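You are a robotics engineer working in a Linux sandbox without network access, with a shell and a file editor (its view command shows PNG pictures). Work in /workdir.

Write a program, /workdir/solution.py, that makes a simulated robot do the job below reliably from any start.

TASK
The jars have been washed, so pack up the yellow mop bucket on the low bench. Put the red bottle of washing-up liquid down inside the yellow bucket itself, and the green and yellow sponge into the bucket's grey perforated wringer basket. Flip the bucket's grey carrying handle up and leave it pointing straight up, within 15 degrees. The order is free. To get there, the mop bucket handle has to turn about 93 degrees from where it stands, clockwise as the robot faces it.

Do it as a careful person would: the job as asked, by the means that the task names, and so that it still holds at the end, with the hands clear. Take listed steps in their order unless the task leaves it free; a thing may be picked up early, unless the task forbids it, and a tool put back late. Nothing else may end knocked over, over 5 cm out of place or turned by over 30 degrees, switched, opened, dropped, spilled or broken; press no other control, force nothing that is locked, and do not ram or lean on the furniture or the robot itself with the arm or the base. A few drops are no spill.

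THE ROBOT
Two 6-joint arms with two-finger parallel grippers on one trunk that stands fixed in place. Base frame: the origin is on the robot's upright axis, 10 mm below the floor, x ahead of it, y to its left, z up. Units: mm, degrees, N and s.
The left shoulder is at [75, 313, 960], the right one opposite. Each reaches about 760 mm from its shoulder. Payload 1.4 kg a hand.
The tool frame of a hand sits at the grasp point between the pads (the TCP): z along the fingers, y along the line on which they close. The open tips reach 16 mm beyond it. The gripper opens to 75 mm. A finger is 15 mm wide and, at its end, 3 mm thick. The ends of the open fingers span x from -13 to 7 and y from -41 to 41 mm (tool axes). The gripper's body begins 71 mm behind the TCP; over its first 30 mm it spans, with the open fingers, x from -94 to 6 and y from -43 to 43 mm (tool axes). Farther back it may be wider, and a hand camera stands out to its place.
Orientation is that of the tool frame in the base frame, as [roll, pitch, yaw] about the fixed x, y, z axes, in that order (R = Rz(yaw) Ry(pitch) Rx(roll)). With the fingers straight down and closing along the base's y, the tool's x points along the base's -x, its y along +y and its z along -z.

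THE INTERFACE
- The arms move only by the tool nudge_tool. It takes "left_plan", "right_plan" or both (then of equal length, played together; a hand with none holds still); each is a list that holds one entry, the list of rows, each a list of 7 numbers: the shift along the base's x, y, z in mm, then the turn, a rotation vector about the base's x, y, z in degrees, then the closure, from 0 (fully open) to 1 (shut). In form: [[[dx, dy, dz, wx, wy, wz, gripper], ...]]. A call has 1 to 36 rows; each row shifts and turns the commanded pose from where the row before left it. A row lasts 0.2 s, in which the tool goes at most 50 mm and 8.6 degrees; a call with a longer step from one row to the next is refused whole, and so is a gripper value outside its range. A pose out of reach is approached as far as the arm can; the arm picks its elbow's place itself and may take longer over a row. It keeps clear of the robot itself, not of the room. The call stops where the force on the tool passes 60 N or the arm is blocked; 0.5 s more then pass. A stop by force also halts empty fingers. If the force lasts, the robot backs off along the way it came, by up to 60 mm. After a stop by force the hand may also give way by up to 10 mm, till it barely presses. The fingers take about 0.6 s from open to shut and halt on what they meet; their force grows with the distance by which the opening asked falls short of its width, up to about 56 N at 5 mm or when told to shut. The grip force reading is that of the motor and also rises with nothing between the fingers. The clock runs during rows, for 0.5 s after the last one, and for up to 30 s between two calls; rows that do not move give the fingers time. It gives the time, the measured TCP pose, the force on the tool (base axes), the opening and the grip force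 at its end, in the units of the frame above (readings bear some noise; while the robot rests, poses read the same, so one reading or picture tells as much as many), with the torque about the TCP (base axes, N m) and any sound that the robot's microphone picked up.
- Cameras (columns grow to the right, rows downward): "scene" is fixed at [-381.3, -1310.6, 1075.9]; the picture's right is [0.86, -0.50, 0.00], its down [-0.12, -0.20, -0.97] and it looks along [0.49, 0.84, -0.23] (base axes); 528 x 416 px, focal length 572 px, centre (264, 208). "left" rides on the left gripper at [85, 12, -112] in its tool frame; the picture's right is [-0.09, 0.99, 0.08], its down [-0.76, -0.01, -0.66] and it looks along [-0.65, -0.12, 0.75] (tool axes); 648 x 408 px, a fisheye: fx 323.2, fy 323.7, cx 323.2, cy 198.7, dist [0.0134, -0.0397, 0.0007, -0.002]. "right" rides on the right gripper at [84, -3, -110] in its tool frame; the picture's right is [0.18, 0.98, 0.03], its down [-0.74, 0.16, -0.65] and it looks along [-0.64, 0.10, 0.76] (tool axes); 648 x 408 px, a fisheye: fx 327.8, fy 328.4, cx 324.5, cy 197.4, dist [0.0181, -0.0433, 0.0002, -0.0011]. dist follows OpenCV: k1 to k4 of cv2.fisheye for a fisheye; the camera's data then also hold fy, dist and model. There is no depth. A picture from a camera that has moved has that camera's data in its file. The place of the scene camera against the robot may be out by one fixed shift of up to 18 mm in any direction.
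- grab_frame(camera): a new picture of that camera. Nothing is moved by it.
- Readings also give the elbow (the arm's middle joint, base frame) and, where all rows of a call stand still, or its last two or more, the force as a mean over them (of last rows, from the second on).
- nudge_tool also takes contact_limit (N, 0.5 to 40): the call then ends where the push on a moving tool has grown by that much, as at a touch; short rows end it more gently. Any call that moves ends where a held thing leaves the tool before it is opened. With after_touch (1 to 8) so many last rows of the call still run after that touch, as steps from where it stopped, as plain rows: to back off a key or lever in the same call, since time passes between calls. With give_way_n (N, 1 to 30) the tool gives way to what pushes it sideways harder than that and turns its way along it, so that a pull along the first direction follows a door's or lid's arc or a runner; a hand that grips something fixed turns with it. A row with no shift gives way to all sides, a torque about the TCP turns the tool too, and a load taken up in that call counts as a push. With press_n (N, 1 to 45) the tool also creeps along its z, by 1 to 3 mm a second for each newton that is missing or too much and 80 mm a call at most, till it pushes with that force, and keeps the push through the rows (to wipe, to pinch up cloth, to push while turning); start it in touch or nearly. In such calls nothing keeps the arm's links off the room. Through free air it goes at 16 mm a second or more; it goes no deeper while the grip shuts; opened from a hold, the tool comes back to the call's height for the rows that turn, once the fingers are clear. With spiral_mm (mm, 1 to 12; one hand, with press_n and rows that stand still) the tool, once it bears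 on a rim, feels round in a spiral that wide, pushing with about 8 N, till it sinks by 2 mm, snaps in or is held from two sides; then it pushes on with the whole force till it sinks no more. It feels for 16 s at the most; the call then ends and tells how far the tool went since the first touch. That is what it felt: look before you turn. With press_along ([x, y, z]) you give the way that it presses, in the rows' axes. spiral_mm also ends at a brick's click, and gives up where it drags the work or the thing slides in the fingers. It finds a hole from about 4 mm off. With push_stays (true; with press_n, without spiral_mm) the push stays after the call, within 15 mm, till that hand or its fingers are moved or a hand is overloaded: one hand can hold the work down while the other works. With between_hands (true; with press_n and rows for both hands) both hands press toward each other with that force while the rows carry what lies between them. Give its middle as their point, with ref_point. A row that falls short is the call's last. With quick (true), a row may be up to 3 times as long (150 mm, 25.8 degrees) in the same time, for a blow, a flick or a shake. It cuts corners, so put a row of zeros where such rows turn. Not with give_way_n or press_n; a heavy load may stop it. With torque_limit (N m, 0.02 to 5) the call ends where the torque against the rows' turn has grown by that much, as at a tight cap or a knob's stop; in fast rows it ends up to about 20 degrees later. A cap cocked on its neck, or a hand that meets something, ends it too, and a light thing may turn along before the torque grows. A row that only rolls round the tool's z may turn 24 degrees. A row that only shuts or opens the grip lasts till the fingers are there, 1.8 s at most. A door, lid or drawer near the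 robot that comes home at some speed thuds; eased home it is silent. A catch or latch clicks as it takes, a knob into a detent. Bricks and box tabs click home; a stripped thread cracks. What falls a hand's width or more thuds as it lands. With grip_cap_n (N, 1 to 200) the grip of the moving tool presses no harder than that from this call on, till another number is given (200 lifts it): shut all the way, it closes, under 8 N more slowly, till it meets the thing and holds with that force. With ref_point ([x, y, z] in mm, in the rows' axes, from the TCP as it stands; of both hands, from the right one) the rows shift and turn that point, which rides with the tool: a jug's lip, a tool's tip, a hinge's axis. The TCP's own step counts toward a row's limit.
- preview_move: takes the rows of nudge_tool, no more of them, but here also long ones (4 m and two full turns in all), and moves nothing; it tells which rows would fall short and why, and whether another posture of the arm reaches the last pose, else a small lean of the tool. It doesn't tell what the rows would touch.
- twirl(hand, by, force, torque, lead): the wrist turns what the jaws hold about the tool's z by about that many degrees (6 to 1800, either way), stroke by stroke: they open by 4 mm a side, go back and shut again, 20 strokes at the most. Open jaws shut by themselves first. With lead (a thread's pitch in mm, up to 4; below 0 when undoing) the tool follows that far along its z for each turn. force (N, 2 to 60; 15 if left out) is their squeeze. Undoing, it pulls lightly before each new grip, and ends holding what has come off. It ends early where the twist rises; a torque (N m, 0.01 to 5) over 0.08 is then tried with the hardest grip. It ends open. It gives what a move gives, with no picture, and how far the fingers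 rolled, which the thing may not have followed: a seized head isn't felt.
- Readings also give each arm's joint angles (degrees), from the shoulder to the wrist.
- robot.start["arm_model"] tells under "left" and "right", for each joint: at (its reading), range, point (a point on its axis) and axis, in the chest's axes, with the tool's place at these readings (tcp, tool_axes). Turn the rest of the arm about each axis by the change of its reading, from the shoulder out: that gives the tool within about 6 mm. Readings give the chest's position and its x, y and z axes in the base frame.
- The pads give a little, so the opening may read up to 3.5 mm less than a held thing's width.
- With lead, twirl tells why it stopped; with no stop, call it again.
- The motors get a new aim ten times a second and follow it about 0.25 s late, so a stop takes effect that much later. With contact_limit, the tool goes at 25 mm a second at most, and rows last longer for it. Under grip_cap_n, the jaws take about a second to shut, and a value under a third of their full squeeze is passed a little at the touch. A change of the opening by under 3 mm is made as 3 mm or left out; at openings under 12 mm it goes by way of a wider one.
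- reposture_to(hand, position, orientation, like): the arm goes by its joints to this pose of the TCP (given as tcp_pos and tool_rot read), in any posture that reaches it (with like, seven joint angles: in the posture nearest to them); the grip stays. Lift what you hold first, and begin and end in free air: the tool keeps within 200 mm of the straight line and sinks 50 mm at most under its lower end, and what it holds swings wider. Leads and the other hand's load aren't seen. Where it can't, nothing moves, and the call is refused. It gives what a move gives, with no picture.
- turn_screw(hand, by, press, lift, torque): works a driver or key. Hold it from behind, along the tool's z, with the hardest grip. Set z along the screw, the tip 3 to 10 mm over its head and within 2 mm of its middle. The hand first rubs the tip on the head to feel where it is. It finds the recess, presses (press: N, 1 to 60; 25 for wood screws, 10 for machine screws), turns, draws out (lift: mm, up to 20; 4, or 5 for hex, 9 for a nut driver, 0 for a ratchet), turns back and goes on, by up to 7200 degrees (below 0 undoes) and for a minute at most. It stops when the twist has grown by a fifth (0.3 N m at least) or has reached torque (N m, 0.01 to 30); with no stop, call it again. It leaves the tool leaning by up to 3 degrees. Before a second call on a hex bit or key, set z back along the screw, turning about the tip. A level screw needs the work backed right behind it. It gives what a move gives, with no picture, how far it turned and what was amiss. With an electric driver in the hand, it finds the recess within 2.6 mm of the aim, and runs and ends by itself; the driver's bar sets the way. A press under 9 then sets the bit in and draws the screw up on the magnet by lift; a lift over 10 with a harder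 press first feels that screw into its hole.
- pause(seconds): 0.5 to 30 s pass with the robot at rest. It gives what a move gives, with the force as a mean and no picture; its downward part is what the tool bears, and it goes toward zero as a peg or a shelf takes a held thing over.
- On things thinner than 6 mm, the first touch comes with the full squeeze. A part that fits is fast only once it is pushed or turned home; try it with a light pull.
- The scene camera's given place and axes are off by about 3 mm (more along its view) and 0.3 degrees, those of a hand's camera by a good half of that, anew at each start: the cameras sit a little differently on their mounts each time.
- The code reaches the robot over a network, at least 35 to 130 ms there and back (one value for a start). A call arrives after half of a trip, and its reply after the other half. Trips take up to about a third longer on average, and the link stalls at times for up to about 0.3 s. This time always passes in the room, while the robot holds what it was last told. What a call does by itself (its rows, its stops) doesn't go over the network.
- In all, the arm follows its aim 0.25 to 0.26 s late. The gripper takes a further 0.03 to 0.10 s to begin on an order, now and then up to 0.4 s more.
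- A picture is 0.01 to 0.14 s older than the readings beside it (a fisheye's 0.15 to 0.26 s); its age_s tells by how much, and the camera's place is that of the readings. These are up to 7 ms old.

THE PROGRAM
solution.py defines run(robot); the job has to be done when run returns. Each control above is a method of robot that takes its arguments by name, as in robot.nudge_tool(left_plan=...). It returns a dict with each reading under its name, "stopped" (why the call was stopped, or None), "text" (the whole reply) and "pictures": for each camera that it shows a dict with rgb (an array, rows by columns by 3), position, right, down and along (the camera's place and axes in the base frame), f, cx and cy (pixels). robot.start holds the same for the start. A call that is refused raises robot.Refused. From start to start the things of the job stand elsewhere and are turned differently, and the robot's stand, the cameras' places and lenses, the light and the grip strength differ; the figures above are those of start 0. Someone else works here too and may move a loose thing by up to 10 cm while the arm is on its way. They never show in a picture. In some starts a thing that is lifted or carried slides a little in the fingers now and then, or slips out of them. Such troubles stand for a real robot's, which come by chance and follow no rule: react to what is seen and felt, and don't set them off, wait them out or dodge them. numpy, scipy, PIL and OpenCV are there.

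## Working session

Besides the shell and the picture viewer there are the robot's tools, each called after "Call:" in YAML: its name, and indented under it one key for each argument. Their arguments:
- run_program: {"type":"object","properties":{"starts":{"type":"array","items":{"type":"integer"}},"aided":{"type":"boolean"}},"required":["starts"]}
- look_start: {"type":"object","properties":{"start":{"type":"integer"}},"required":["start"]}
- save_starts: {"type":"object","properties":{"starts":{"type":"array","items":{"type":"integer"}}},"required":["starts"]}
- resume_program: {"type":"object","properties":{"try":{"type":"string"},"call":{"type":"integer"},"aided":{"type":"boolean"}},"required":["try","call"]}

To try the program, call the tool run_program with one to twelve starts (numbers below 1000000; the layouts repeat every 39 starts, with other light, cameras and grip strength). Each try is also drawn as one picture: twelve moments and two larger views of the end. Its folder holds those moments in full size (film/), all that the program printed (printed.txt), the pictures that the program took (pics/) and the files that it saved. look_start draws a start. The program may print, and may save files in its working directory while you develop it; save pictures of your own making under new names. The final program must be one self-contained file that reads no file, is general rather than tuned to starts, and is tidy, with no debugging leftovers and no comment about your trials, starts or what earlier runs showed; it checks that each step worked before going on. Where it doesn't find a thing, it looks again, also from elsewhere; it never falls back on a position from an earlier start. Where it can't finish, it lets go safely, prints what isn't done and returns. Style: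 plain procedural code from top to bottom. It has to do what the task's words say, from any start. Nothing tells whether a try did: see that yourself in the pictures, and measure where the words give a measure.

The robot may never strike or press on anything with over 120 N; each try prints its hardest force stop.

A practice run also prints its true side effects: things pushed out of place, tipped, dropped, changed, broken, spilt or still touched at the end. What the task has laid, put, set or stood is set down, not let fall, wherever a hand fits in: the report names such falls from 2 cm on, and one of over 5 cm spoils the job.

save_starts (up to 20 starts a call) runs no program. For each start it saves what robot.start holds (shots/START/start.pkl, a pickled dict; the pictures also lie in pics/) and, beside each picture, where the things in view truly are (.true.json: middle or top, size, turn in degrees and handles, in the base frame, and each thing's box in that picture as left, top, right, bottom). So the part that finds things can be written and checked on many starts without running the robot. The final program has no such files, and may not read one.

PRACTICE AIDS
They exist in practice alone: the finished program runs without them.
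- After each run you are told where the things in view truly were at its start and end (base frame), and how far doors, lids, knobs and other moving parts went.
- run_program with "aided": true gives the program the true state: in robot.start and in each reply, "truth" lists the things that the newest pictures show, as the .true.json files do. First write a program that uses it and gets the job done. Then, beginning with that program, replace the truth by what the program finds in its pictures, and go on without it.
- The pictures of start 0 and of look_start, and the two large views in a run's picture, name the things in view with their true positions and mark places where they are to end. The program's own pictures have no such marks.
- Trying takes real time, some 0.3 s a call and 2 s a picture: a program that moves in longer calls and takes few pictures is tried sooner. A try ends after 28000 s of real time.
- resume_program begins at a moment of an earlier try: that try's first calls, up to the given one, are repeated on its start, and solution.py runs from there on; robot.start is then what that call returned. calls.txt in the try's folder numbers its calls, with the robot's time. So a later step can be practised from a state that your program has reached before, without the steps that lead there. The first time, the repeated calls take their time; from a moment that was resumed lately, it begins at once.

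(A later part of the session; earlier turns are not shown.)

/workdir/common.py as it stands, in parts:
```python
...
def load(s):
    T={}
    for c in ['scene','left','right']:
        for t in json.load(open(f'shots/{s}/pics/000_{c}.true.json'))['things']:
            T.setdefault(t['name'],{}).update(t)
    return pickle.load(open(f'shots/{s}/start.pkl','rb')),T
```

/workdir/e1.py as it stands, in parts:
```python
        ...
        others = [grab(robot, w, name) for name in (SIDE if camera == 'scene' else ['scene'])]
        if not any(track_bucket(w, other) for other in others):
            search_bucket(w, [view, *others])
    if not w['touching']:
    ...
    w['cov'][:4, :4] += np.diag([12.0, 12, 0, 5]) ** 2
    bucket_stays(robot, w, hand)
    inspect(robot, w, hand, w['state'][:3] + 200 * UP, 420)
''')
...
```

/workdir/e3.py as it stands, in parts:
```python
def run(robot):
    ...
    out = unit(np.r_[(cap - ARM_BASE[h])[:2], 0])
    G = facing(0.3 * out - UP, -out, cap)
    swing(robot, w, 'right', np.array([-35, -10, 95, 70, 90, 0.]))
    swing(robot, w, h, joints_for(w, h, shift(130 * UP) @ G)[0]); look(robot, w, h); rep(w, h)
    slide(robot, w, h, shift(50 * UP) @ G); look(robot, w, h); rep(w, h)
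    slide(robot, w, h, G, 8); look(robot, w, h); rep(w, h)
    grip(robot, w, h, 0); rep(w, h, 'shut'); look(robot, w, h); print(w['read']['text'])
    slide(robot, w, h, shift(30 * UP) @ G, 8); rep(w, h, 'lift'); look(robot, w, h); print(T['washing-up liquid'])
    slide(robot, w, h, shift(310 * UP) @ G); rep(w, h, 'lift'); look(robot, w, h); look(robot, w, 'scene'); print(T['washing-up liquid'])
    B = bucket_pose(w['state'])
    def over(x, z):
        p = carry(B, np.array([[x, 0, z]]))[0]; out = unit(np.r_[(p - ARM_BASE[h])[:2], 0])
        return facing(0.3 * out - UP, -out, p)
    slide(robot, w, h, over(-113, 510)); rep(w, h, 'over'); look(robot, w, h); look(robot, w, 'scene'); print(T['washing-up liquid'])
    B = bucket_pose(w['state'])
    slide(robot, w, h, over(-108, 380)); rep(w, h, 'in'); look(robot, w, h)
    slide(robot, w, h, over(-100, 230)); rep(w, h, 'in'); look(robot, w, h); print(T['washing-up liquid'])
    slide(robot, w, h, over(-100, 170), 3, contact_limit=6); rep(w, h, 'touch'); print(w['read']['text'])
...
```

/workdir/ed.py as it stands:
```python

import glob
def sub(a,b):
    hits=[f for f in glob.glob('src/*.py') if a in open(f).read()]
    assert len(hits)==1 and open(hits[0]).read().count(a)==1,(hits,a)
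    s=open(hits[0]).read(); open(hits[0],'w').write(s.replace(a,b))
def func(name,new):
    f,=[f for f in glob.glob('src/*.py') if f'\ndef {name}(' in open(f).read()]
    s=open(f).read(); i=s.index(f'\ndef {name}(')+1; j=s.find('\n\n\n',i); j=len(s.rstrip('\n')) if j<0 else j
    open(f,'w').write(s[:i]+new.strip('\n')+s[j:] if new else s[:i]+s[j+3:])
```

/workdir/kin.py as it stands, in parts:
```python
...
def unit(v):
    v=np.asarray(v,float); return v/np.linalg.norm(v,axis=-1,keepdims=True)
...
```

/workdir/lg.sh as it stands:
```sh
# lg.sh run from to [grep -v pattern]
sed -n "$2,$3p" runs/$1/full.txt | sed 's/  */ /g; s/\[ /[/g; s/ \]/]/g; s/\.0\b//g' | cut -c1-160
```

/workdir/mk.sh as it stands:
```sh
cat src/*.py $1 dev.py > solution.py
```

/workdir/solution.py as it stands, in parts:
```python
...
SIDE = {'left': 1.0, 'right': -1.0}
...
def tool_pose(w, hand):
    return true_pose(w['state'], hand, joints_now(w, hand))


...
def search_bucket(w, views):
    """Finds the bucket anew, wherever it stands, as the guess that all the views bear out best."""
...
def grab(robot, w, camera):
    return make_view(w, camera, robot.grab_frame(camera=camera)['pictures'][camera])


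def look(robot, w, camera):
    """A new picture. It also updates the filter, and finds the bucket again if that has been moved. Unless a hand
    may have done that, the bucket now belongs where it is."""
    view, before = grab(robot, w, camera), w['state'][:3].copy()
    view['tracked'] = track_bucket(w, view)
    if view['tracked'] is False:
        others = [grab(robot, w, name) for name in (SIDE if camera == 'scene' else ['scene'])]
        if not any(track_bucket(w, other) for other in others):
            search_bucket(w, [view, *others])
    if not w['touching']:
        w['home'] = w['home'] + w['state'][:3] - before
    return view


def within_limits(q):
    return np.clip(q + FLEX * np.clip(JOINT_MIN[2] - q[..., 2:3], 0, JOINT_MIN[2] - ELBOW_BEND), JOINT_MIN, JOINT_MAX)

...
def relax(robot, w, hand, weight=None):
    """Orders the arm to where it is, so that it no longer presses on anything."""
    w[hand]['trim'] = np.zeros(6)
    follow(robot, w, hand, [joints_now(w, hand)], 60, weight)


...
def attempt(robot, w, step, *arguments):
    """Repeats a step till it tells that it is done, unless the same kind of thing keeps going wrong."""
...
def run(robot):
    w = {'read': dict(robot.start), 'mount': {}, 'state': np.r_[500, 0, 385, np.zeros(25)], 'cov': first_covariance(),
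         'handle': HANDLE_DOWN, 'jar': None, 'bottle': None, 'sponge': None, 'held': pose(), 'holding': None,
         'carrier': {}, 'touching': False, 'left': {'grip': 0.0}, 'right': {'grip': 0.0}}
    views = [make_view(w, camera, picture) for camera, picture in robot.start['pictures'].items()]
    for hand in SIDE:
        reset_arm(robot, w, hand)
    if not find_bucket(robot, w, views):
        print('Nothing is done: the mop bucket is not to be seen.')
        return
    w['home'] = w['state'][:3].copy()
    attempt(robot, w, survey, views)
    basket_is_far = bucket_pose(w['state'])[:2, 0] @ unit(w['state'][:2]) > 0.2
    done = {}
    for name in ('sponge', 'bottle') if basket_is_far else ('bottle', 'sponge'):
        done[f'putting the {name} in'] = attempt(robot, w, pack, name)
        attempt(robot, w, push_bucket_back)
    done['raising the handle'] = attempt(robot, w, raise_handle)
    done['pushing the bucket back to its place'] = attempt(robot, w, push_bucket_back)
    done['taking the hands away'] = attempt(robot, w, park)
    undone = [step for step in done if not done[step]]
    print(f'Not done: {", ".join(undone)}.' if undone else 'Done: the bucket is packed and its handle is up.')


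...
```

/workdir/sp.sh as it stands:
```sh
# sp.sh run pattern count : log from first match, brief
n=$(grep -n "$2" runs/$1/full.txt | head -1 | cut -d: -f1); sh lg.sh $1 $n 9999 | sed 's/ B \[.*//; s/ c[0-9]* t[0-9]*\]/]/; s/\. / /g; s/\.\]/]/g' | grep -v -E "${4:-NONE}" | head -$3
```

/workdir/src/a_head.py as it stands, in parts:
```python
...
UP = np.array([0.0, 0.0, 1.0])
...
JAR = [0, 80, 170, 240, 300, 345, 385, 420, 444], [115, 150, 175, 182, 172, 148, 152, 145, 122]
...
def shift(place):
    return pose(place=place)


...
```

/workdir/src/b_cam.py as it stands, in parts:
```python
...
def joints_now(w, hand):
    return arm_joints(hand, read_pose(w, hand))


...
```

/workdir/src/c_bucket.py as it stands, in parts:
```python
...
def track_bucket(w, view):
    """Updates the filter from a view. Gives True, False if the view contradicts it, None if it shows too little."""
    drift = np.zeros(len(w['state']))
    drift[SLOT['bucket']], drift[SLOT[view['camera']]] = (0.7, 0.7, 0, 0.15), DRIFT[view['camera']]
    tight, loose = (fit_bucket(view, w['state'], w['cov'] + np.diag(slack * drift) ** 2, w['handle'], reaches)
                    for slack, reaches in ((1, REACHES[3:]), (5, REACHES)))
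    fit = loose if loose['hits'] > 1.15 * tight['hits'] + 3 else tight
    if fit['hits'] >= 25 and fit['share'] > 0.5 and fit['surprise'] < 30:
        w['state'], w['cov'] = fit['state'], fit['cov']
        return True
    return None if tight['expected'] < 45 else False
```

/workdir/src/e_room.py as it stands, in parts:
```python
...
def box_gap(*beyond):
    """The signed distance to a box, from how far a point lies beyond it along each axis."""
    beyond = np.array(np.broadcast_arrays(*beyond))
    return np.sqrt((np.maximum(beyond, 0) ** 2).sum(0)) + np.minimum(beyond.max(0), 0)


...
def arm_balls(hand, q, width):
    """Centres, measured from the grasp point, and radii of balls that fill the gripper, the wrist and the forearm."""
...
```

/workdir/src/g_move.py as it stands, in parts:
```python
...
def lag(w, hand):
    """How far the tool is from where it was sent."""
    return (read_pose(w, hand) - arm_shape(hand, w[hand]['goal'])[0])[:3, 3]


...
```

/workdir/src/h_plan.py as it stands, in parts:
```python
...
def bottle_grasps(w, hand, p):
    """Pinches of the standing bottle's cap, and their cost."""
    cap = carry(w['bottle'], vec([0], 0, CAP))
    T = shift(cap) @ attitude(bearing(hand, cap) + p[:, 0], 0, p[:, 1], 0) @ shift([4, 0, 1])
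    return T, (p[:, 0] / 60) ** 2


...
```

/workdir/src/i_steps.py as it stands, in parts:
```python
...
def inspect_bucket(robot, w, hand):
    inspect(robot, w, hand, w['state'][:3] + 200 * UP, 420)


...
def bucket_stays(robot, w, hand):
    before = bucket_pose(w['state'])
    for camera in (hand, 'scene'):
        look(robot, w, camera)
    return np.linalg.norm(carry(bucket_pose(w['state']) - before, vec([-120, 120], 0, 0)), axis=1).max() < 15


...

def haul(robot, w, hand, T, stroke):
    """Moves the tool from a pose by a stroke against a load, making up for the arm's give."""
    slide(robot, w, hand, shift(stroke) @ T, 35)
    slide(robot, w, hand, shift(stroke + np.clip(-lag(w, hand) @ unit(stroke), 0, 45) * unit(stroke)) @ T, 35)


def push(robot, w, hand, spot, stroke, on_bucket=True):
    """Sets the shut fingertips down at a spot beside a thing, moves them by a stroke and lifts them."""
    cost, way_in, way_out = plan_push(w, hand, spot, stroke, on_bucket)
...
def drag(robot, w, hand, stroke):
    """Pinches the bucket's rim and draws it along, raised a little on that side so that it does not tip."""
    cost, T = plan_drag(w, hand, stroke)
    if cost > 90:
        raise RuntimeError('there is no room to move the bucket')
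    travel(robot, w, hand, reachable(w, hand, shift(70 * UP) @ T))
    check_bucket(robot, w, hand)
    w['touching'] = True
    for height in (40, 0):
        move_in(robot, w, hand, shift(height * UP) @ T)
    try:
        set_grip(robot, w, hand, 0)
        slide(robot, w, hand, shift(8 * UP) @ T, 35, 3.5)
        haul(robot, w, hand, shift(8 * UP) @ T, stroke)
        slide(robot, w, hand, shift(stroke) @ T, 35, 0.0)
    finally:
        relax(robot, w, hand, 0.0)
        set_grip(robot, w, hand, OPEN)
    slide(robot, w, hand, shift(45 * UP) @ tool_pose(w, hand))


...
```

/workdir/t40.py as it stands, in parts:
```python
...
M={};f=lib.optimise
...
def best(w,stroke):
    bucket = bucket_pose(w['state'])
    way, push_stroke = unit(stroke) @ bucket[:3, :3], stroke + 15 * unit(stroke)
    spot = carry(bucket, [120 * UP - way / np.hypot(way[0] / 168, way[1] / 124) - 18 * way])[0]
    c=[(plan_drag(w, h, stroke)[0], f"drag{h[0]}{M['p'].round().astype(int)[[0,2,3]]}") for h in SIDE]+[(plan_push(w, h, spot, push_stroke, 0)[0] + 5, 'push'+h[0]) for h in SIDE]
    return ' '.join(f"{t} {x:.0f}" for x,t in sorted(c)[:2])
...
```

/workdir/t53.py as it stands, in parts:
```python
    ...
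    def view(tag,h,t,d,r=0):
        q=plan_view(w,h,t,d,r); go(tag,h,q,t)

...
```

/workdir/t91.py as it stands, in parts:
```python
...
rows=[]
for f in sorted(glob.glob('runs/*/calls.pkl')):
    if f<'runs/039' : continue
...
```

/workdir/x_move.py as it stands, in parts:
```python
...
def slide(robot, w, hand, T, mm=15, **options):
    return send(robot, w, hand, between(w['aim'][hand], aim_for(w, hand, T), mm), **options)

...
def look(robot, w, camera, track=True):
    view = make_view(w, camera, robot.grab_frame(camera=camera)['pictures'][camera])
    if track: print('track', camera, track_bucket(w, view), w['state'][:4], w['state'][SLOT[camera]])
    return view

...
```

```bash
cd /workdir && export OMP_NUM_THREADS=1 OPENBLAS_NUM_THREADS=1 && python - <<'E'
from ed import *
sub("@ shift([4, 0, 1])","@ shift([5, 0, -3])")
func('haul','''
def haul(robot, w, hand, T, stroke):
    """Moves the tool from a pose by a stroke against a load, making up for the arm's give. Gives the last aim."""
    slide(robot, w, hand, shift(stroke) @ T, 35)
    end = shift(stroke + np.clip(-lag(w, hand) @ unit(stroke), 0, 45) * unit(stroke)) @ T
    slide(robot, w, hand, end, 35)
    return end
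''')
sub("""        haul(robot, w, hand, shift(8 * UP) @ T, stroke)
        slide(robot, w, hand, shift(stroke) @ T, 35, 0.0)
""","""        end = haul(robot, w, hand, shift(8 * UP) @ T, stroke)
        slide(robot, w, hand, shift(-8 * UP) @ end, 35, 0.0)
""")
sub("""    if fit['hits'] >= 25 and fit['share'] > 0.5 and fit['surprise'] < 30:
""","""    view['share'] = fit['share']
    if fit['hits'] >= 25 and fit['share'] > 0.5 and fit['surprise'] < max(30, 0.6 * fit['hits'] * fit['share']):
""")
sub("""        if not any(track_bucket(w, other) for other in others):
""","""        plainly_gone = camera == 'scene' and view['share'] < 0.3
        if plainly_gone or not any(track_bucket(w, other) for other in others):
""")
sub("""    bucket_stays(robot, w, hand)
    inspect_bucket(robot, w, hand)""","""    look(robot, w, 'scene')
    inspect_bucket(robot, w, hand)""")
E
python - <<'E'
import re,glob,numpy as np
np.set_printoptions(precision=0,suppress=True)
N=lambda s:np.array([float(x) for x in re.findall(r'-?\d+\.?\d*',s)])
A=[];B=[];G=[]
for f in sorted(glob.glob('runs/*/full.txt')):
    if f<'runs/030' or '060_' in f: continue
    L=open(f).read().splitlines();b=[(l,N(l.split(' B ')[-1])) for l in L if ' B [' in l];b=[(l,x) for l,x in b if len(x)==6]
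    t=[x for l,x in b if 'mv put_in' in l or 'mv drag' in l or 'mv push' in l];d=[(l,x) for l,x in b if l.startswith('drawn')]
    if t and d:
        l,x=d[-1];A.append(np.linalg.norm(x[:2]-t[0][:2]));B.append((round(float(np.linalg.norm(N(l)[3:5]-(x[3:5]-t[0][3:5])))),f[5:-9]))
    for i,(l,x) in enumerate(b):
        if 'grip drag' in l and ' w 7' not in l and i+5<len(b) and 'relax' in b[i+5][0]:
            n=[q for q,_ in b[i:] if q.startswith('drawn')]
            if n: s=N(n[0])[:2];u=s/np.linalg.norm(s);G.append([N(l.split(' w ')[1])[0],np.linalg.norm(s)]+[(b[i+k][1][3:5]-b[i-1][1][3:5])@u-np.linalg.norm(s) for k in(2,3,4,5)]+[-N(b[i+k][0].split('lag')[1])[:2]@u for k in(0,2,4)])
print('frozen',np.sort(A)[::-1][:8],np.median(A),len(A));print('now',sorted(B)[::-1][:6],np.median([b[0] for b in B]))
G=np.array(G);print('width stroke over(2,3,4,5) lag(grip,haul,lowered)',len(G))
for m in(G[:,0]<20,(G[:,0]>=20)&(G[:,0]<34),G[:,0]>=34): print(m.sum());print(np.percentile(G[m],[0,50,100],axis=0) if m.any() else '')
E
```

```text
frozen [3. 3. 2. 2. 2. 2. 2. 2.] 1.004987562112089 41
now [(52, '056_start2040'), (14, '054_start7827'), (6, '048_start2062'), (3, '055_start72'), (3, '054_start7826'), (3, '043_start2042')] 1.0
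width stroke over(2,3,4,5) lag(grip,haul,lowered) 66
26
[[   9.   12. -188. -210. -214. -214.   -3.  -26.   -4.]
 [  13.   50.  -20.   -6.   -5.   -5.    0.   16.    2.]
 [  16.  115.   -9.    2.    4.    4.   13.   29.   17.]]
11
[[ 25.  27. -28. -18. -18. -18.  -2.   4.   2.]
 [ 29. 107. -14.  -5.  -5.  -5.   1.  18.   8.]
 [ 32. 119.   4.   8.   6.   5.   7.  25.  16.]]
29
[[ 38.  30. -28. -18. -21. -23.  -0.   6.   3.]
 [ 39.  30. -12.   4.  -6.  -7.   5.  16.  11.]
 [ 40. 115.  -1.   8.   5.   5.  11.  21.  18.]]
```

```bash
cd /workdir && python - <<'E'
from ed import *
func('haul','''
def haul(robot, w, hand, T, stroke):
    """Moves the tool from a pose by a stroke against a load, making up for the arm's give."""
    slide(robot, w, hand, shift(stroke) @ T, 35)
    slide(robot, w, hand, shift(stroke + np.clip(-lag(w, hand) @ unit(stroke), 0, 45) * unit(stroke)) @ T, 35)
''')
sub("""        end = haul(robot, w, hand, shift(8 * UP) @ T, stroke)
        slide(robot, w, hand, shift(-8 * UP) @ end, 35, 0.0)
""","""        haul(robot, w, hand, shift(8 * UP) @ T, stroke)
        relax(robot, w, hand)
        slide(robot, w, hand, shift(-8 * UP) @ tool_pose(w, hand), 35, 0.0)
""")
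func('look','''
def look(robot, w, camera):
    """A new picture. It also updates the filter, and finds the bucket again if that has been moved. Unless a hand
    may have done that, the bucket now belongs where it is."""
    view, before = grab(robot, w, camera), w['state'][:3].copy()
    view['tracked'] = track_bucket(w, view)
    if view['tracked'] is False:
        others = [grab(robot, w, name) for name in (SIDE if camera == 'scene' else ['scene'])]
        plainly_gone = camera == 'scene' and view['share'] < 0.3
        if plainly_gone or not any(track_bucket(w, other) for other in others):
            search_bucket(w, [view, *others])
    moved = w['state'][:3] - before
    if np.linalg.norm(moved) > 25 and not w['touching']:
        w['home'] = w['home'] + moved
    return view
''')
sub("""    w['home'] = w['state'][:3].copy()
    attempt(robot, w, survey, views)
""","""    attempt(robot, w, survey, views)
    w['home'] = w['state'][:3].copy()
""")
sub("""'carrier': {}, 'touching': False,""","""'carrier': {}, 'home': np.zeros(3), 'touching': False,""")
E
python - <<'E'
import re,glob,numpy as np
N=lambda s:np.array([float(x) for x in re.findall(r'-?\d+\.?\d*',s)])
A=[];M=[]
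for f in sorted(glob.glob('runs/*/full.txt')):
    if f<'runs/020': continue
    L=open(f).read().splitlines();b=[(l,N(l.split(' B ')[-1])) for l in L if ' B [' in l];b=[(l,x) for l,x in b if len(x)==6]
    s=[x for l,x in b if '] spot' in l];t=[x for l,x in b if 'mv put_in' in l or 'mv drag' in l or 'mv push' in l]
    if f>'runs/030' and len(s)>2 and t: A.append(np.linalg.norm(s[1][:2]-b[-1][1][:2]))
    if t and np.linalg.norm(t[0][3:5]-b[0][1][3:5])>5: M.append((f[5:-9],t[0][3:5]-b[0][1][3:5]))
print(np.sort(A)[::-1][:10].round(),len(A),M)
E
awk 'length>120' src/*.py; sh mk.sh && python -c "import ast;ast.parse(open('solution.py').read())" && echo ok
```

```text
[5. 5. 4. 4. 4. 4. 4. 4. 4. 3.] 87 []
ok
```

Call:
run_program:
  starts: [7839,117,156,7840,7844,7841,7845,7838,7826,7833]
  aided: true

```text
start 7839: the program ran to its end; ended at 695 s after 279 calls; force stops 0; side effects: sponge was let fall 3 cm into its place; picture: runs/062_start7839/film.png
truly, at the start (base frame, mm): washing-up liquid middle [571.0, 323.0, 505.0], turned 63.0 degrees; mop bucket top [722.0, 27.0, 397.0], turned 164.0 degrees; sponge middle [573.0, -179.0, 409.0]; mop bucket top [573.0, 71.0, 550.0], turned 164.0 degrees; mop bucket handle middle [661.0, 142.0, 634.0], turned to 93.0 degrees (shut 93.0, open -93.0)
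truly, at the end (base frame, mm): washing-up liquid middle [744.0, 1.0, 509.0], turned 78.0 degrees; mop bucket top [716.0, 7.0, 397.0], turned 161.0 degrees; sponge middle [574.0, 61.0, 566.0]; mop bucket top [570.0, 58.0, 550.0], turned 161.0 degrees; mop bucket handle middle [630.0, 34.0, 731.0], turned to -1.5 degrees (shut 93.0, open -93.0); jar lid middle [512.0, -636.0, 810.0], turned -102.0 degrees
truly, parts that move: mop bucket handle turns from 93 (shut) to -93 (open) degrees: 93 at the start, -1.5 to 93 on the way, -1.5 at the end
Mishap: stopped in row 10 (left hand): the held thing left the tool; the commanded pose is
Mishap: stopped in row 10 (left hand): the held thing left the tool; the commanded pose is
! 186 right hand out of reach, approached as far as the arm can: row 4 (row 4: joint 2 at 
Mishap: a pose is out of reach
Done: the bucket is packed and its handle is up.

start 117: the program ran to its end; ended at 501 s after 203 calls; force stops 0; side effects: none; picture: runs/062_start117/film.png
truly, at the start (base frame, mm): washing-up liquid middle [571.0, 323.0, 505.0], turned 63.0 degrees; sponge middle [573.0, -179.0, 409.0]; mop bucket top [573.0, 71.0, 550.0], turned 164.0 degrees; mop bucket handle middle [661.0, 142.0, 634.0], turned to 93.0 degrees (shut 93.0, open -93.0)
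truly, at the end (base frame, mm): washing-up liquid middle [739.0, 23.0, 509.0], turned 82.0 degrees; sponge middle [556.0, 59.0, 566.0]; mop bucket top [562.0, 51.0, 550.0], turned 171.0 degrees; mop bucket handle middle [626.0, 40.0, 731.0], turned to -1.1 degrees (shut 93.0, open -93.0); jar lid middle [512.0, -636.0, 810.0], turned -102.0 degrees
truly, parts that move: mop bucket handle turns from 93 (shut) to -93 (open) degrees: 93 at the start, -1.1 to 93 on the way, -1.1 at the end
Done: the bucket is packed and its handle is up.

start 156: the program ran to its end; ended at 613 s after 239 calls; force stops 0; side effects: none; picture: runs/062_start156/film.png
truly, at the start (base frame, mm): washing-up liquid middle [571.0, 323.0, 505.0], turned 63.0 degrees; mop bucket top [722.0, 27.0, 397.0], turned 164.0 degrees; sponge middle [573.0, -179.0, 409.0]; mop bucket top [573.0, 71.0, 550.0], turned 164.0 degrees; mop bucket handle middle [661.0, 142.0, 634.0], turned to 93.0 degrees (shut 93.0, open -93.0)
truly, at the end (base frame, mm): washing-up liquid middle [753.0, 13.0, 509.0], turned 75.0 degrees; mop bucket top [724.0, 23.0, 397.0], turned 163.0 degrees; sponge middle [580.0, 72.0, 566.0]; mop bucket top [577.0, 70.0, 550.0], turned 163.0 degrees; mop bucket handle middle [639.0, 51.0, 731.0], turned to 0.7 degrees (shut 93.0, open -93.0); jar lid middle [512.0, -636.0, 810.0], turned -102.0 degrees
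truly, parts that move: mop bucket handle turns from 93 (shut) to -93 (open) degrees: 93 at the start, 0.7 to 93 on the way, 0.7 at the end
Done: the bucket is packed and its handle is up.

start 7840: the program ran to its end; ended at 420 s after 182 calls; force stops 0; side effects: none; picture: runs/062_start7840/film.png
truly, at the start (base frame, mm): washing-up liquid middle [491.0, 268.0, 489.0], turned -114.0 degrees; mop bucket top [663.0, 34.0, 381.0], turned -178.0 degrees; sponge middle [371.0, -186.0, 393.0]; mop bucket top [508.0, 29.0, 534.0], turned -178.0 degrees; mop bucket handle middle [570.0, 124.0, 618.0], turned to 93.0 degrees (shut 93.0, open -93.0)
truly, at the end (base frame, mm): washing-up liquid middle [671.0, 55.0, 493.0], turned -64.0 degrees; mop bucket top [657.0, 36.0, 381.0], turned -175.0 degrees; sponge middle [499.0, 17.0, 550.0]; mop bucket top [503.0, 21.0, 534.0], turned -175.0 degrees; mop bucket handle middle [567.0, 29.0, 715.0], turned to 0.8 degrees (shut 93.0, open -93.0); jar lid middle [532.0, -499.0, 794.0], turned -104.0 degrees
truly, parts that move: mop bucket handle turns from 93 (shut) to -93 (open) degrees: 93 at the start, 0.8 to 93 on the way, 0.8 at the end
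Done: the bucket is packed and its handle is up.

start 7844: the program ran to its end; ended at 645 s after 264 calls; force stops 0; side effects: sponge was let fall 3 cm into its place; picture: runs/062_start7844/film.png
truly, at the start (base frame, mm): washing-up liquid middle [543.0, 451.0, 492.0], turned -91.0 degrees; mop bucket top [662.0, 254.0, 384.0], turned -178.0 degrees; sponge middle [495.0, -161.0, 396.0]; mop bucket top [507.0, 248.0, 537.0], turned -178.0 degrees; mop bucket handle middle [568.0, 343.0, 621.0], turned to 93.0 degrees (shut 93.0, open -93.0)
truly, at the end (base frame, mm): washing-up liquid middle [671.0, 264.0, 496.0], turned -65.0 degrees; mop bucket top [642.0, 258.0, 384.0], turned -179.0 degrees; sponge middle [490.0, 258.0, 553.0]; mop bucket top [487.0, 256.0, 537.0], turned -179.0 degrees; mop bucket handle middle [552.0, 260.0, 719.0], turned to 1.8 degrees (shut 93.0, open -93.0); jar lid middle [587.0, -513.0, 797.0], turned -65.0 degrees
truly, parts that move: mop bucket handle turns from 93 (shut) to -93 (open) degrees: 93 at the start, 1.8 to 93 on the way, 1.8 at the end
Done: the bucket is packed and its handle is up.

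start 7841: the program ran to its end; ended at 477 s after 224 calls; force stops 0; side effects: sponge was let fall 3 cm into its place; picture: runs/062_start7841/film.png
truly, at the start (base frame, mm): washing-up liquid middle [579.0, 343.0, 493.0], turned -93.0 degrees; mop bucket top [466.0, 110.0, 384.0], turned 0.0 degrees; sponge middle [392.0, -195.0, 397.0]; mop bucket top [621.0, 111.0, 537.0], turned 0.0 degrees; mop bucket handle middle [557.0, 18.0, 622.0], turned to 93.0 degrees (shut 93.0, open -93.0)
truly, at the end (base frame, mm): washing-up liquid middle [447.0, 104.0, 497.0], turned -80.0 degrees; sponge middle [615.0, 116.0, 554.0]; mop bucket top [615.0, 112.0, 537.0], turned 2.0 degrees; mop bucket handle middle [550.0, 108.0, 719.0], turned to 1.1 degrees (shut 93.0, open -93.0); jar lid middle [475.0, -542.0, 797.0], turned -88.0 degrees
truly, parts that move: mop bucket handle turns from 93 (shut) to -93 (open) degrees: 93 at the start, 1.1 to 93 on the way, 1.1 at the end
Mishap: stopped in row 13 (left hand): the held thing left the tool; the commanded pose is
Mishap: stopped in row 10 (left hand): the held thing left the tool; the commanded pose is
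Done: the bucket is packed and its handle is up.

start 7845: the program ran to its end; ended at 475 s after 192 calls; force stops 0; side effects: none; picture: runs/062_start7845/film.png
truly, at the start (base frame, mm): washing-up liquid middle [537.0, 410.0, 497.0], turned 159.0 degrees; mop bucket top [422.0, 199.0, 388.0], turned 2.0 degrees; sponge middle [461.0, -54.0, 401.0]; mop bucket top [577.0, 204.0, 541.0], turned 2.0 degrees; mop bucket handle middle [515.0, 109.0, 626.0], turned to 93.0 degrees (shut 93.0, open -93.0)
truly, at the end (base frame, mm): washing-up liquid middle [408.0, 182.0, 501.0], turned 176.0 degrees; sponge middle [567.0, 212.0, 558.0]; mop bucket top [569.0, 208.0, 541.0], turned 9.0 degrees; mop bucket handle middle [505.0, 197.0, 723.0], turned to 1.0 degrees (shut 93.0, open -93.0)
truly, parts that move: mop bucket handle turns from 93 (shut) to -93 (open) degrees: 93 at the start, 1 to 93 on the way, 1 at the end
Done: the bucket is packed and its handle is up.

start 7838: the program ran to its end; ended at 447 s after 196 calls; force stops 0; side effects: none; picture: runs/062_start7838/film.png
truly, at the start (base frame, mm): washing-up liquid middle [592.0, 350.0, 486.0], turned 26.0 degrees; sponge middle [443.0, -197.0, 389.0]; mop bucket top [633.0, 43.0, 530.0], turned 12.0 degrees; mop bucket handle middle [589.0, -61.0, 614.0], turned to 93.0 degrees (shut 93.0, open -93.0)
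truly, at the end (base frame, mm): washing-up liquid middle [470.0, 2.0, 490.0], turned 35.0 degrees; sponge middle [635.0, 55.0, 563.0]; mop bucket handle middle [566.0, 28.0, 712.0], turned to 1.1 degrees (shut 93.0, open -93.0); jar lid middle [458.0, -531.0, 790.0], turned -68.0 degrees
truly, parts that move: mop bucket handle turns from 93 (shut) to -93 (open) degrees: 93 at the start, 1.1 to 93 on the way, 1.1 at the end
! 51 the right forearm leant on something, up to 5 N
! 52 the right forearm leant on something, up to 6 N
! 53 the right forearm leant on something, up to 6 N
! 55 the right forearm leant on something, up to 13 N
! 56 the right forearm leant on something, up to 14 N
! 57 the right forearm leant on something, up to 15 N
! 58 the right forearm leant on something, up to 14 N
! 59 the right forearm leant on something, up to 14 N
! 64 the right forearm leant on something, up to 10 N
Mishap: the fingers did not get round the sponge
! 66 the right wrist leant on something, up to 16 N
Done: the bucket is packed and its handle is up.

start 7826: the program ran to its end; ended at 599 s after 239 calls; force stops 0; side effects: none; picture: runs/062_start7826/film.png
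truly, at the start (base frame, mm): washing-up liquid middle [463.0, 415.0, 496.0], turned 7.0 degrees; mop bucket top [412.0, 141.0, 387.0], turned -4.0 degrees; sponge middle [513.0, -199.0, 399.0]; mop bucket top [567.0, 130.0, 540.0], turned -4.0 degrees; mop bucket handle middle [496.0, 42.0, 624.0], turned to 93.0 degrees (shut 93.0, open -93.0)
truly, at the end (base frame, mm): washing-up liquid middle [381.0, 130.0, 500.0], turned -89.0 degrees; mop bucket top [400.0, 126.0, 387.0], turned 7.0 degrees; sponge middle [549.0, 150.0, 556.0]; mop bucket top [554.0, 144.0, 540.0], turned 7.0 degrees; mop bucket handle middle [489.0, 138.0, 722.0], turned to -1.3 degrees (shut 93.0, open -93.0); jar lid middle [584.0, -486.0, 800.0], turned -59.0 degrees
truly, parts that move: mop bucket handle turns from 93 (shut) to -93 (open) degrees: 93 at the start, -1.3 to 93 on the way, -1.3 at the end
! 91 the right forearm leant on something, up to 5 N
Mishap: stopped in row 9 (left hand): the held thing left the tool; the commanded pose is 
Done: the bucket is packed and its handle is up.

start 7833: the program ran to its end; ended at 511 s after 210 calls; force stops 0; side effects: none; picture: runs/062_start7833/film.png
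truly, at the start (base frame, mm): washing-up liquid middle [442.0, 402.0, 501.0], turned 98.0 degrees; mop bucket top [605.0, 184.0, 393.0], turned -86.0 degrees; sponge middle [456.0, -275.0, 405.0]; mop bucket top [616.0, 29.0, 546.0], turned -86.0 degrees; mop bucket handle middle [519.0, 87.0, 630.0], turned to 93.0 degrees (shut 93.0, open -93.0)
truly, at the end (base frame, mm): washing-up liquid middle [597.0, 184.0, 505.0], turned 24.0 degrees; sponge middle [618.0, 26.0, 562.0]; mop bucket top [610.0, 32.0, 546.0], turned -86.0 degrees; mop bucket handle middle [604.0, 97.0, 728.0], turned to 1.0 degrees (shut 93.0, open -93.0); jar lid middle [507.0, -556.0, 806.0], turned -48.0 degrees
truly, parts that move: mop bucket handle turns from 93 (shut) to -93 (open) degrees: 93 at the start, 1 to 93 on the way, 1 at the end
Mishap: stopped in row 8 (left hand): the held thing left the tool; the commanded pose is 
Mishap: the sponge is no longer where it was
Done: the bucket is packed and its handle is up.
```

```bash
cd /workdir && export OMP_NUM_THREADS=1 OPENBLAS_NUM_THREADS=1 && rm -rf src_v11 && cp -r src src_v11; for f in runs/0[3-6]*/full.txt; do n=$(grep -c leant $f) && echo -n "$(echo $f | cut -d/ -f2 | sed s/start//):$n:$(grep -o 'up to [0-9]*' $f | cut -d' ' -f3 | sort -n | tail -1) "; done; echo; grep "jar\|plan sponge" runs/062_start7838/full.txt | cut -c1-130; sh sp.sh 062_start7838 "! 51" 3; grep -B3 -A2 leant runs/062_start7826/full.txt | cut -c1-90;  grep jar runs/062_start7826/full.txt; python - <<'E'
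import re,glob,numpy as np
N=lambda s:np.array([float(x) for x in re.findall(r'-?\d+\.?\d*',s)])
R={}
for f in sorted(glob.glob('runs/*/full.txt')):
    if f<'runs/020' or f[5:8] in('037','038','061'): continue
    z=None;g=R.setdefault('a' if f<'runs/036' else 'b' if f<'runs/062' else 'c',[])
    for l in open(f):
        if 'refit bottle [' in l: z=N(l.split('bottle')[1])[2]+N(l.split('was')[1])[2];st=0
        elif 'refit bottle True' in l: z=np.nan;st=0
        elif z is not None and 'grip take_hold' in l: st=1
        elif z is not None and st and 'mv pick_up' in l: g.append(N(l.split('[')[3])[2]-z);z=None
        elif z is not None and st and 'Mishap' in l:
            if 'left the tool' in l: g.append(99)
            z=None
for k,g in R.items(): g=np.array(g);print(k,len(g),np.isnan(g).sum(),np.sort(g[~np.isnan(g)])[::-1][:22].round())
E
```

```text
043_2049:1:5 062_7826:1:5 062_7838:11:16 
[4 c6 t11] jar [ 448.  -530.   375.3] [458.0, -531.0, 790.0]
[7 c14 t42] jar [ 472.  -546.   374.8] [458.0, -531.0, 790.0]
[11 c22 t65] plan sponge right [0.  9.2] q [ 16. 114.  46.  10.  83. -35.] held [11.  0.  2.]
[11 c22 t65] plan sponge right [0.  9.8] q [  6. 109.  80. -41.  64. -39.] held [-9. -0. 12.]
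[11 c22 t65] plan sponge right [0.  0.3] q [  4. 110.  83. -47.  61. -42.] held [-17.  -1.  21.]
[20 c48 t145] plan sponge right [0.  2.4] q [  3. 111.  82. -44.  58. -40.] held [-15.  -1.  19.]
[26 c68 t182] plan sponge right [0. 0.] q [  9. 102.  81. -25.  62. -53.] held [-9. -0. 27.]
! 51 the right forearm leant on something, up to 5 N
! 52 the right forearm leant on something, up to 6 N
! 53 the right forearm leant on something, up to 6 N
[33 c87 t313]   mv pick_up r lag [1.7 0.9 0.9] w 74.9 0.1  B [-0.5  1.4 -0.1] [389.0, 159.
[34 c88 t313] refit sponge [ 0.5 -0.6  0.3] 0.99 was [-2.3 -6.2  2.7] dyaw 0 tilt 0/16.0 B
[34 c89 t315]   mv pick_up r lag [4.3 0.9 1.2] w 74.9 0.2  B [-0.5  1.4 -0.1] [389.0, 159.
! 91 the right forearm leant on something, up to 5 N
[34 c92 t320]   mv take_hold r lag [-0.8 -0.2 -1.4] w 74.9 0.1  B [-0.5  1.4 -0.1] [389.0,
[35 c94 t321] grip take_hold r lag [-0.3 -0.6 -1.4] w 51.8 4.4 B [-0.5  1.4 -0.1] [389.0, 
[4 c6 t12] jar [ 584.  -482.   382.4] [584.0, -486.0, 800.0]
[7 c14 t41] jar [ 584.  -482.   382.4] [584.0, -486.0, 800.0]
a 24 0 [99. 99. 99. 99.  8.  4.  4.  4.  4.  3.  3.  3.  2.  1.  1.  1.  1.  1.
  0.  0.  0.  0.]
b 98 0 [99. 99. 99. 99. 99. 99. 99. 99. 99. 99. 34. 30.  6.  4.  4.  4.  4.  3.
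  3.  3.  3.  3.]
c 16 0 [99. 99. 99. 99. 99. 99.  5.  3.  3.  2.  2.  2.  1.  1. -0. -1.]
```

```bash
cd /workdir && export OMP_NUM_THREADS=1 OPENBLAS_NUM_THREADS=1 && grep -n "^JAR" -A1 src/a_head.py; cat > t94.py <<'E'
from lib import *
import re
np.set_printoptions(precision=0);out=[];E=[]
N=lambda s:np.array([float(x) for x in re.findall(r'-?\d+\.?\d*',s)])
for f in sorted(glob.glob('runs/*/calls.pkl')):
    if f<'runs/030': continue
    C=pickle.load(open(f,'rb'));J=[t['centre'] for _,_,r in C for t in r.get('truth') or [] if t['name']=='jar lid']
    j=[l for l in open(f.replace('calls.pkl','full.txt')) if '] jar' in l]
    if not J or not j: continue
    J=np.array(J[0]);best={};e=N(j[-1].split('jar')[1])[:2]-J[:2] if 'None [' not in j[-1] else np.array([999,999]);E.append(e)
    for k,(n,kw,r) in enumerate(C):
        if 'right_tcp_pos' not in r: continue
        w=dict(read=r);p,rad=arm_balls('right',joints_now(w,'right'),75);p=p+r['right_tcp_pos'];h=p[:,2]-(J[2]-416)
        g=box_gap(np.hypot(*(p-J)[:,:2].T)-np.interp(h,*JAR),h-JAR[0][-1])-rad;L='leant' in r['text'];i=g.argmin()
        best[L]=min(best.get(L,(999,)),(round(g.min()),k,int(i-len(g)),round(h[i]),joints_now(w,'right').round().tolist()))
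    out.append((min(best.values()),True in best,f[5:-10],e))
for o in sorted(out,key=lambda o:o[0][0])[:12]: print(*o)
E=np.array(E);print(len(E),(E[:,0]==999).sum(),np.percentile(E[E[:,0]<999],[0,5,50,95,100],axis=0).T)
E
python t94.py 2>&1 | tail -16
```

```text
36:JAR = [0, 80, 170, 240, 300, 345, 385, 420, 444], [115, 150, 175, 182, 172, 148, 152, 145, 122]
37-CAP, NOZZLE = 90.0, 116.0  # the heights over the bottle's middle at which the fingers hold its cap or its nozzle
(5, 57, -7, 236, [-2.0, 103.0, 96.0, -45.0, 55.0, -47.0]) True 062_start7838 [ 14. -15.]
(12, 255, -4, 401, [6.0, 99.0, 41.0, -3.0, 37.0, 8.0]) False 048_start2062 [-19.   0.]
(14, 126, -28, 224, [11.0, 86.0, 83.0, -24.0, 100.0, 57.0]) False 036_start88 [3. 0.]
(17, 52, -7, 227, [-1.0, 96.0, 90.0, -8.0, 79.0, 92.0]) False 036_start80 [ 5. -4.]
(19, 134, -28, 196, [8.0, 88.0, 88.0, -22.0, 99.0, 25.0]) False 043_start2042 [-10.  -1.]
(19, 37, -7, 236, [4.0, 96.0, 82.0, -2.0, 83.0, 114.0]) False 055_start65 [0. 4.]
(20, 122, -7, 239, [-3.0, 101.0, 96.0, -46.0, 59.0, -47.0]) False 055_start7826 [0. 4.]
(21, 83, -7, 241, [-2.0, 98.0, 77.0, 0.0, 83.0, 100.0]) False 051_start3937 [-22.   1.]
(21, 89, -7, 251, [2.0, 95.0, 91.0, -24.0, 68.0, -52.0]) True 062_start7826 [0. 4.]
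(21, 125, -8, 134, [6.0, 95.0, 92.0, -9.0, 64.0, -83.0]) False 062_start7840 [4. 9.]
(23, 61, -28, 204, [3.0, 89.0, 88.0, -31.0, 80.0, 19.0]) False 054_start7827 [14. -1.]
(24, 86, -28, 208, [3.0, 89.0, 89.0, -33.0, 82.0, 21.0]) False 055_start7827 [14. -1.]
110 0 [[-51. -26.   0.  14.  16.]
 [-19. -13.   0.  16.  34.]]
```

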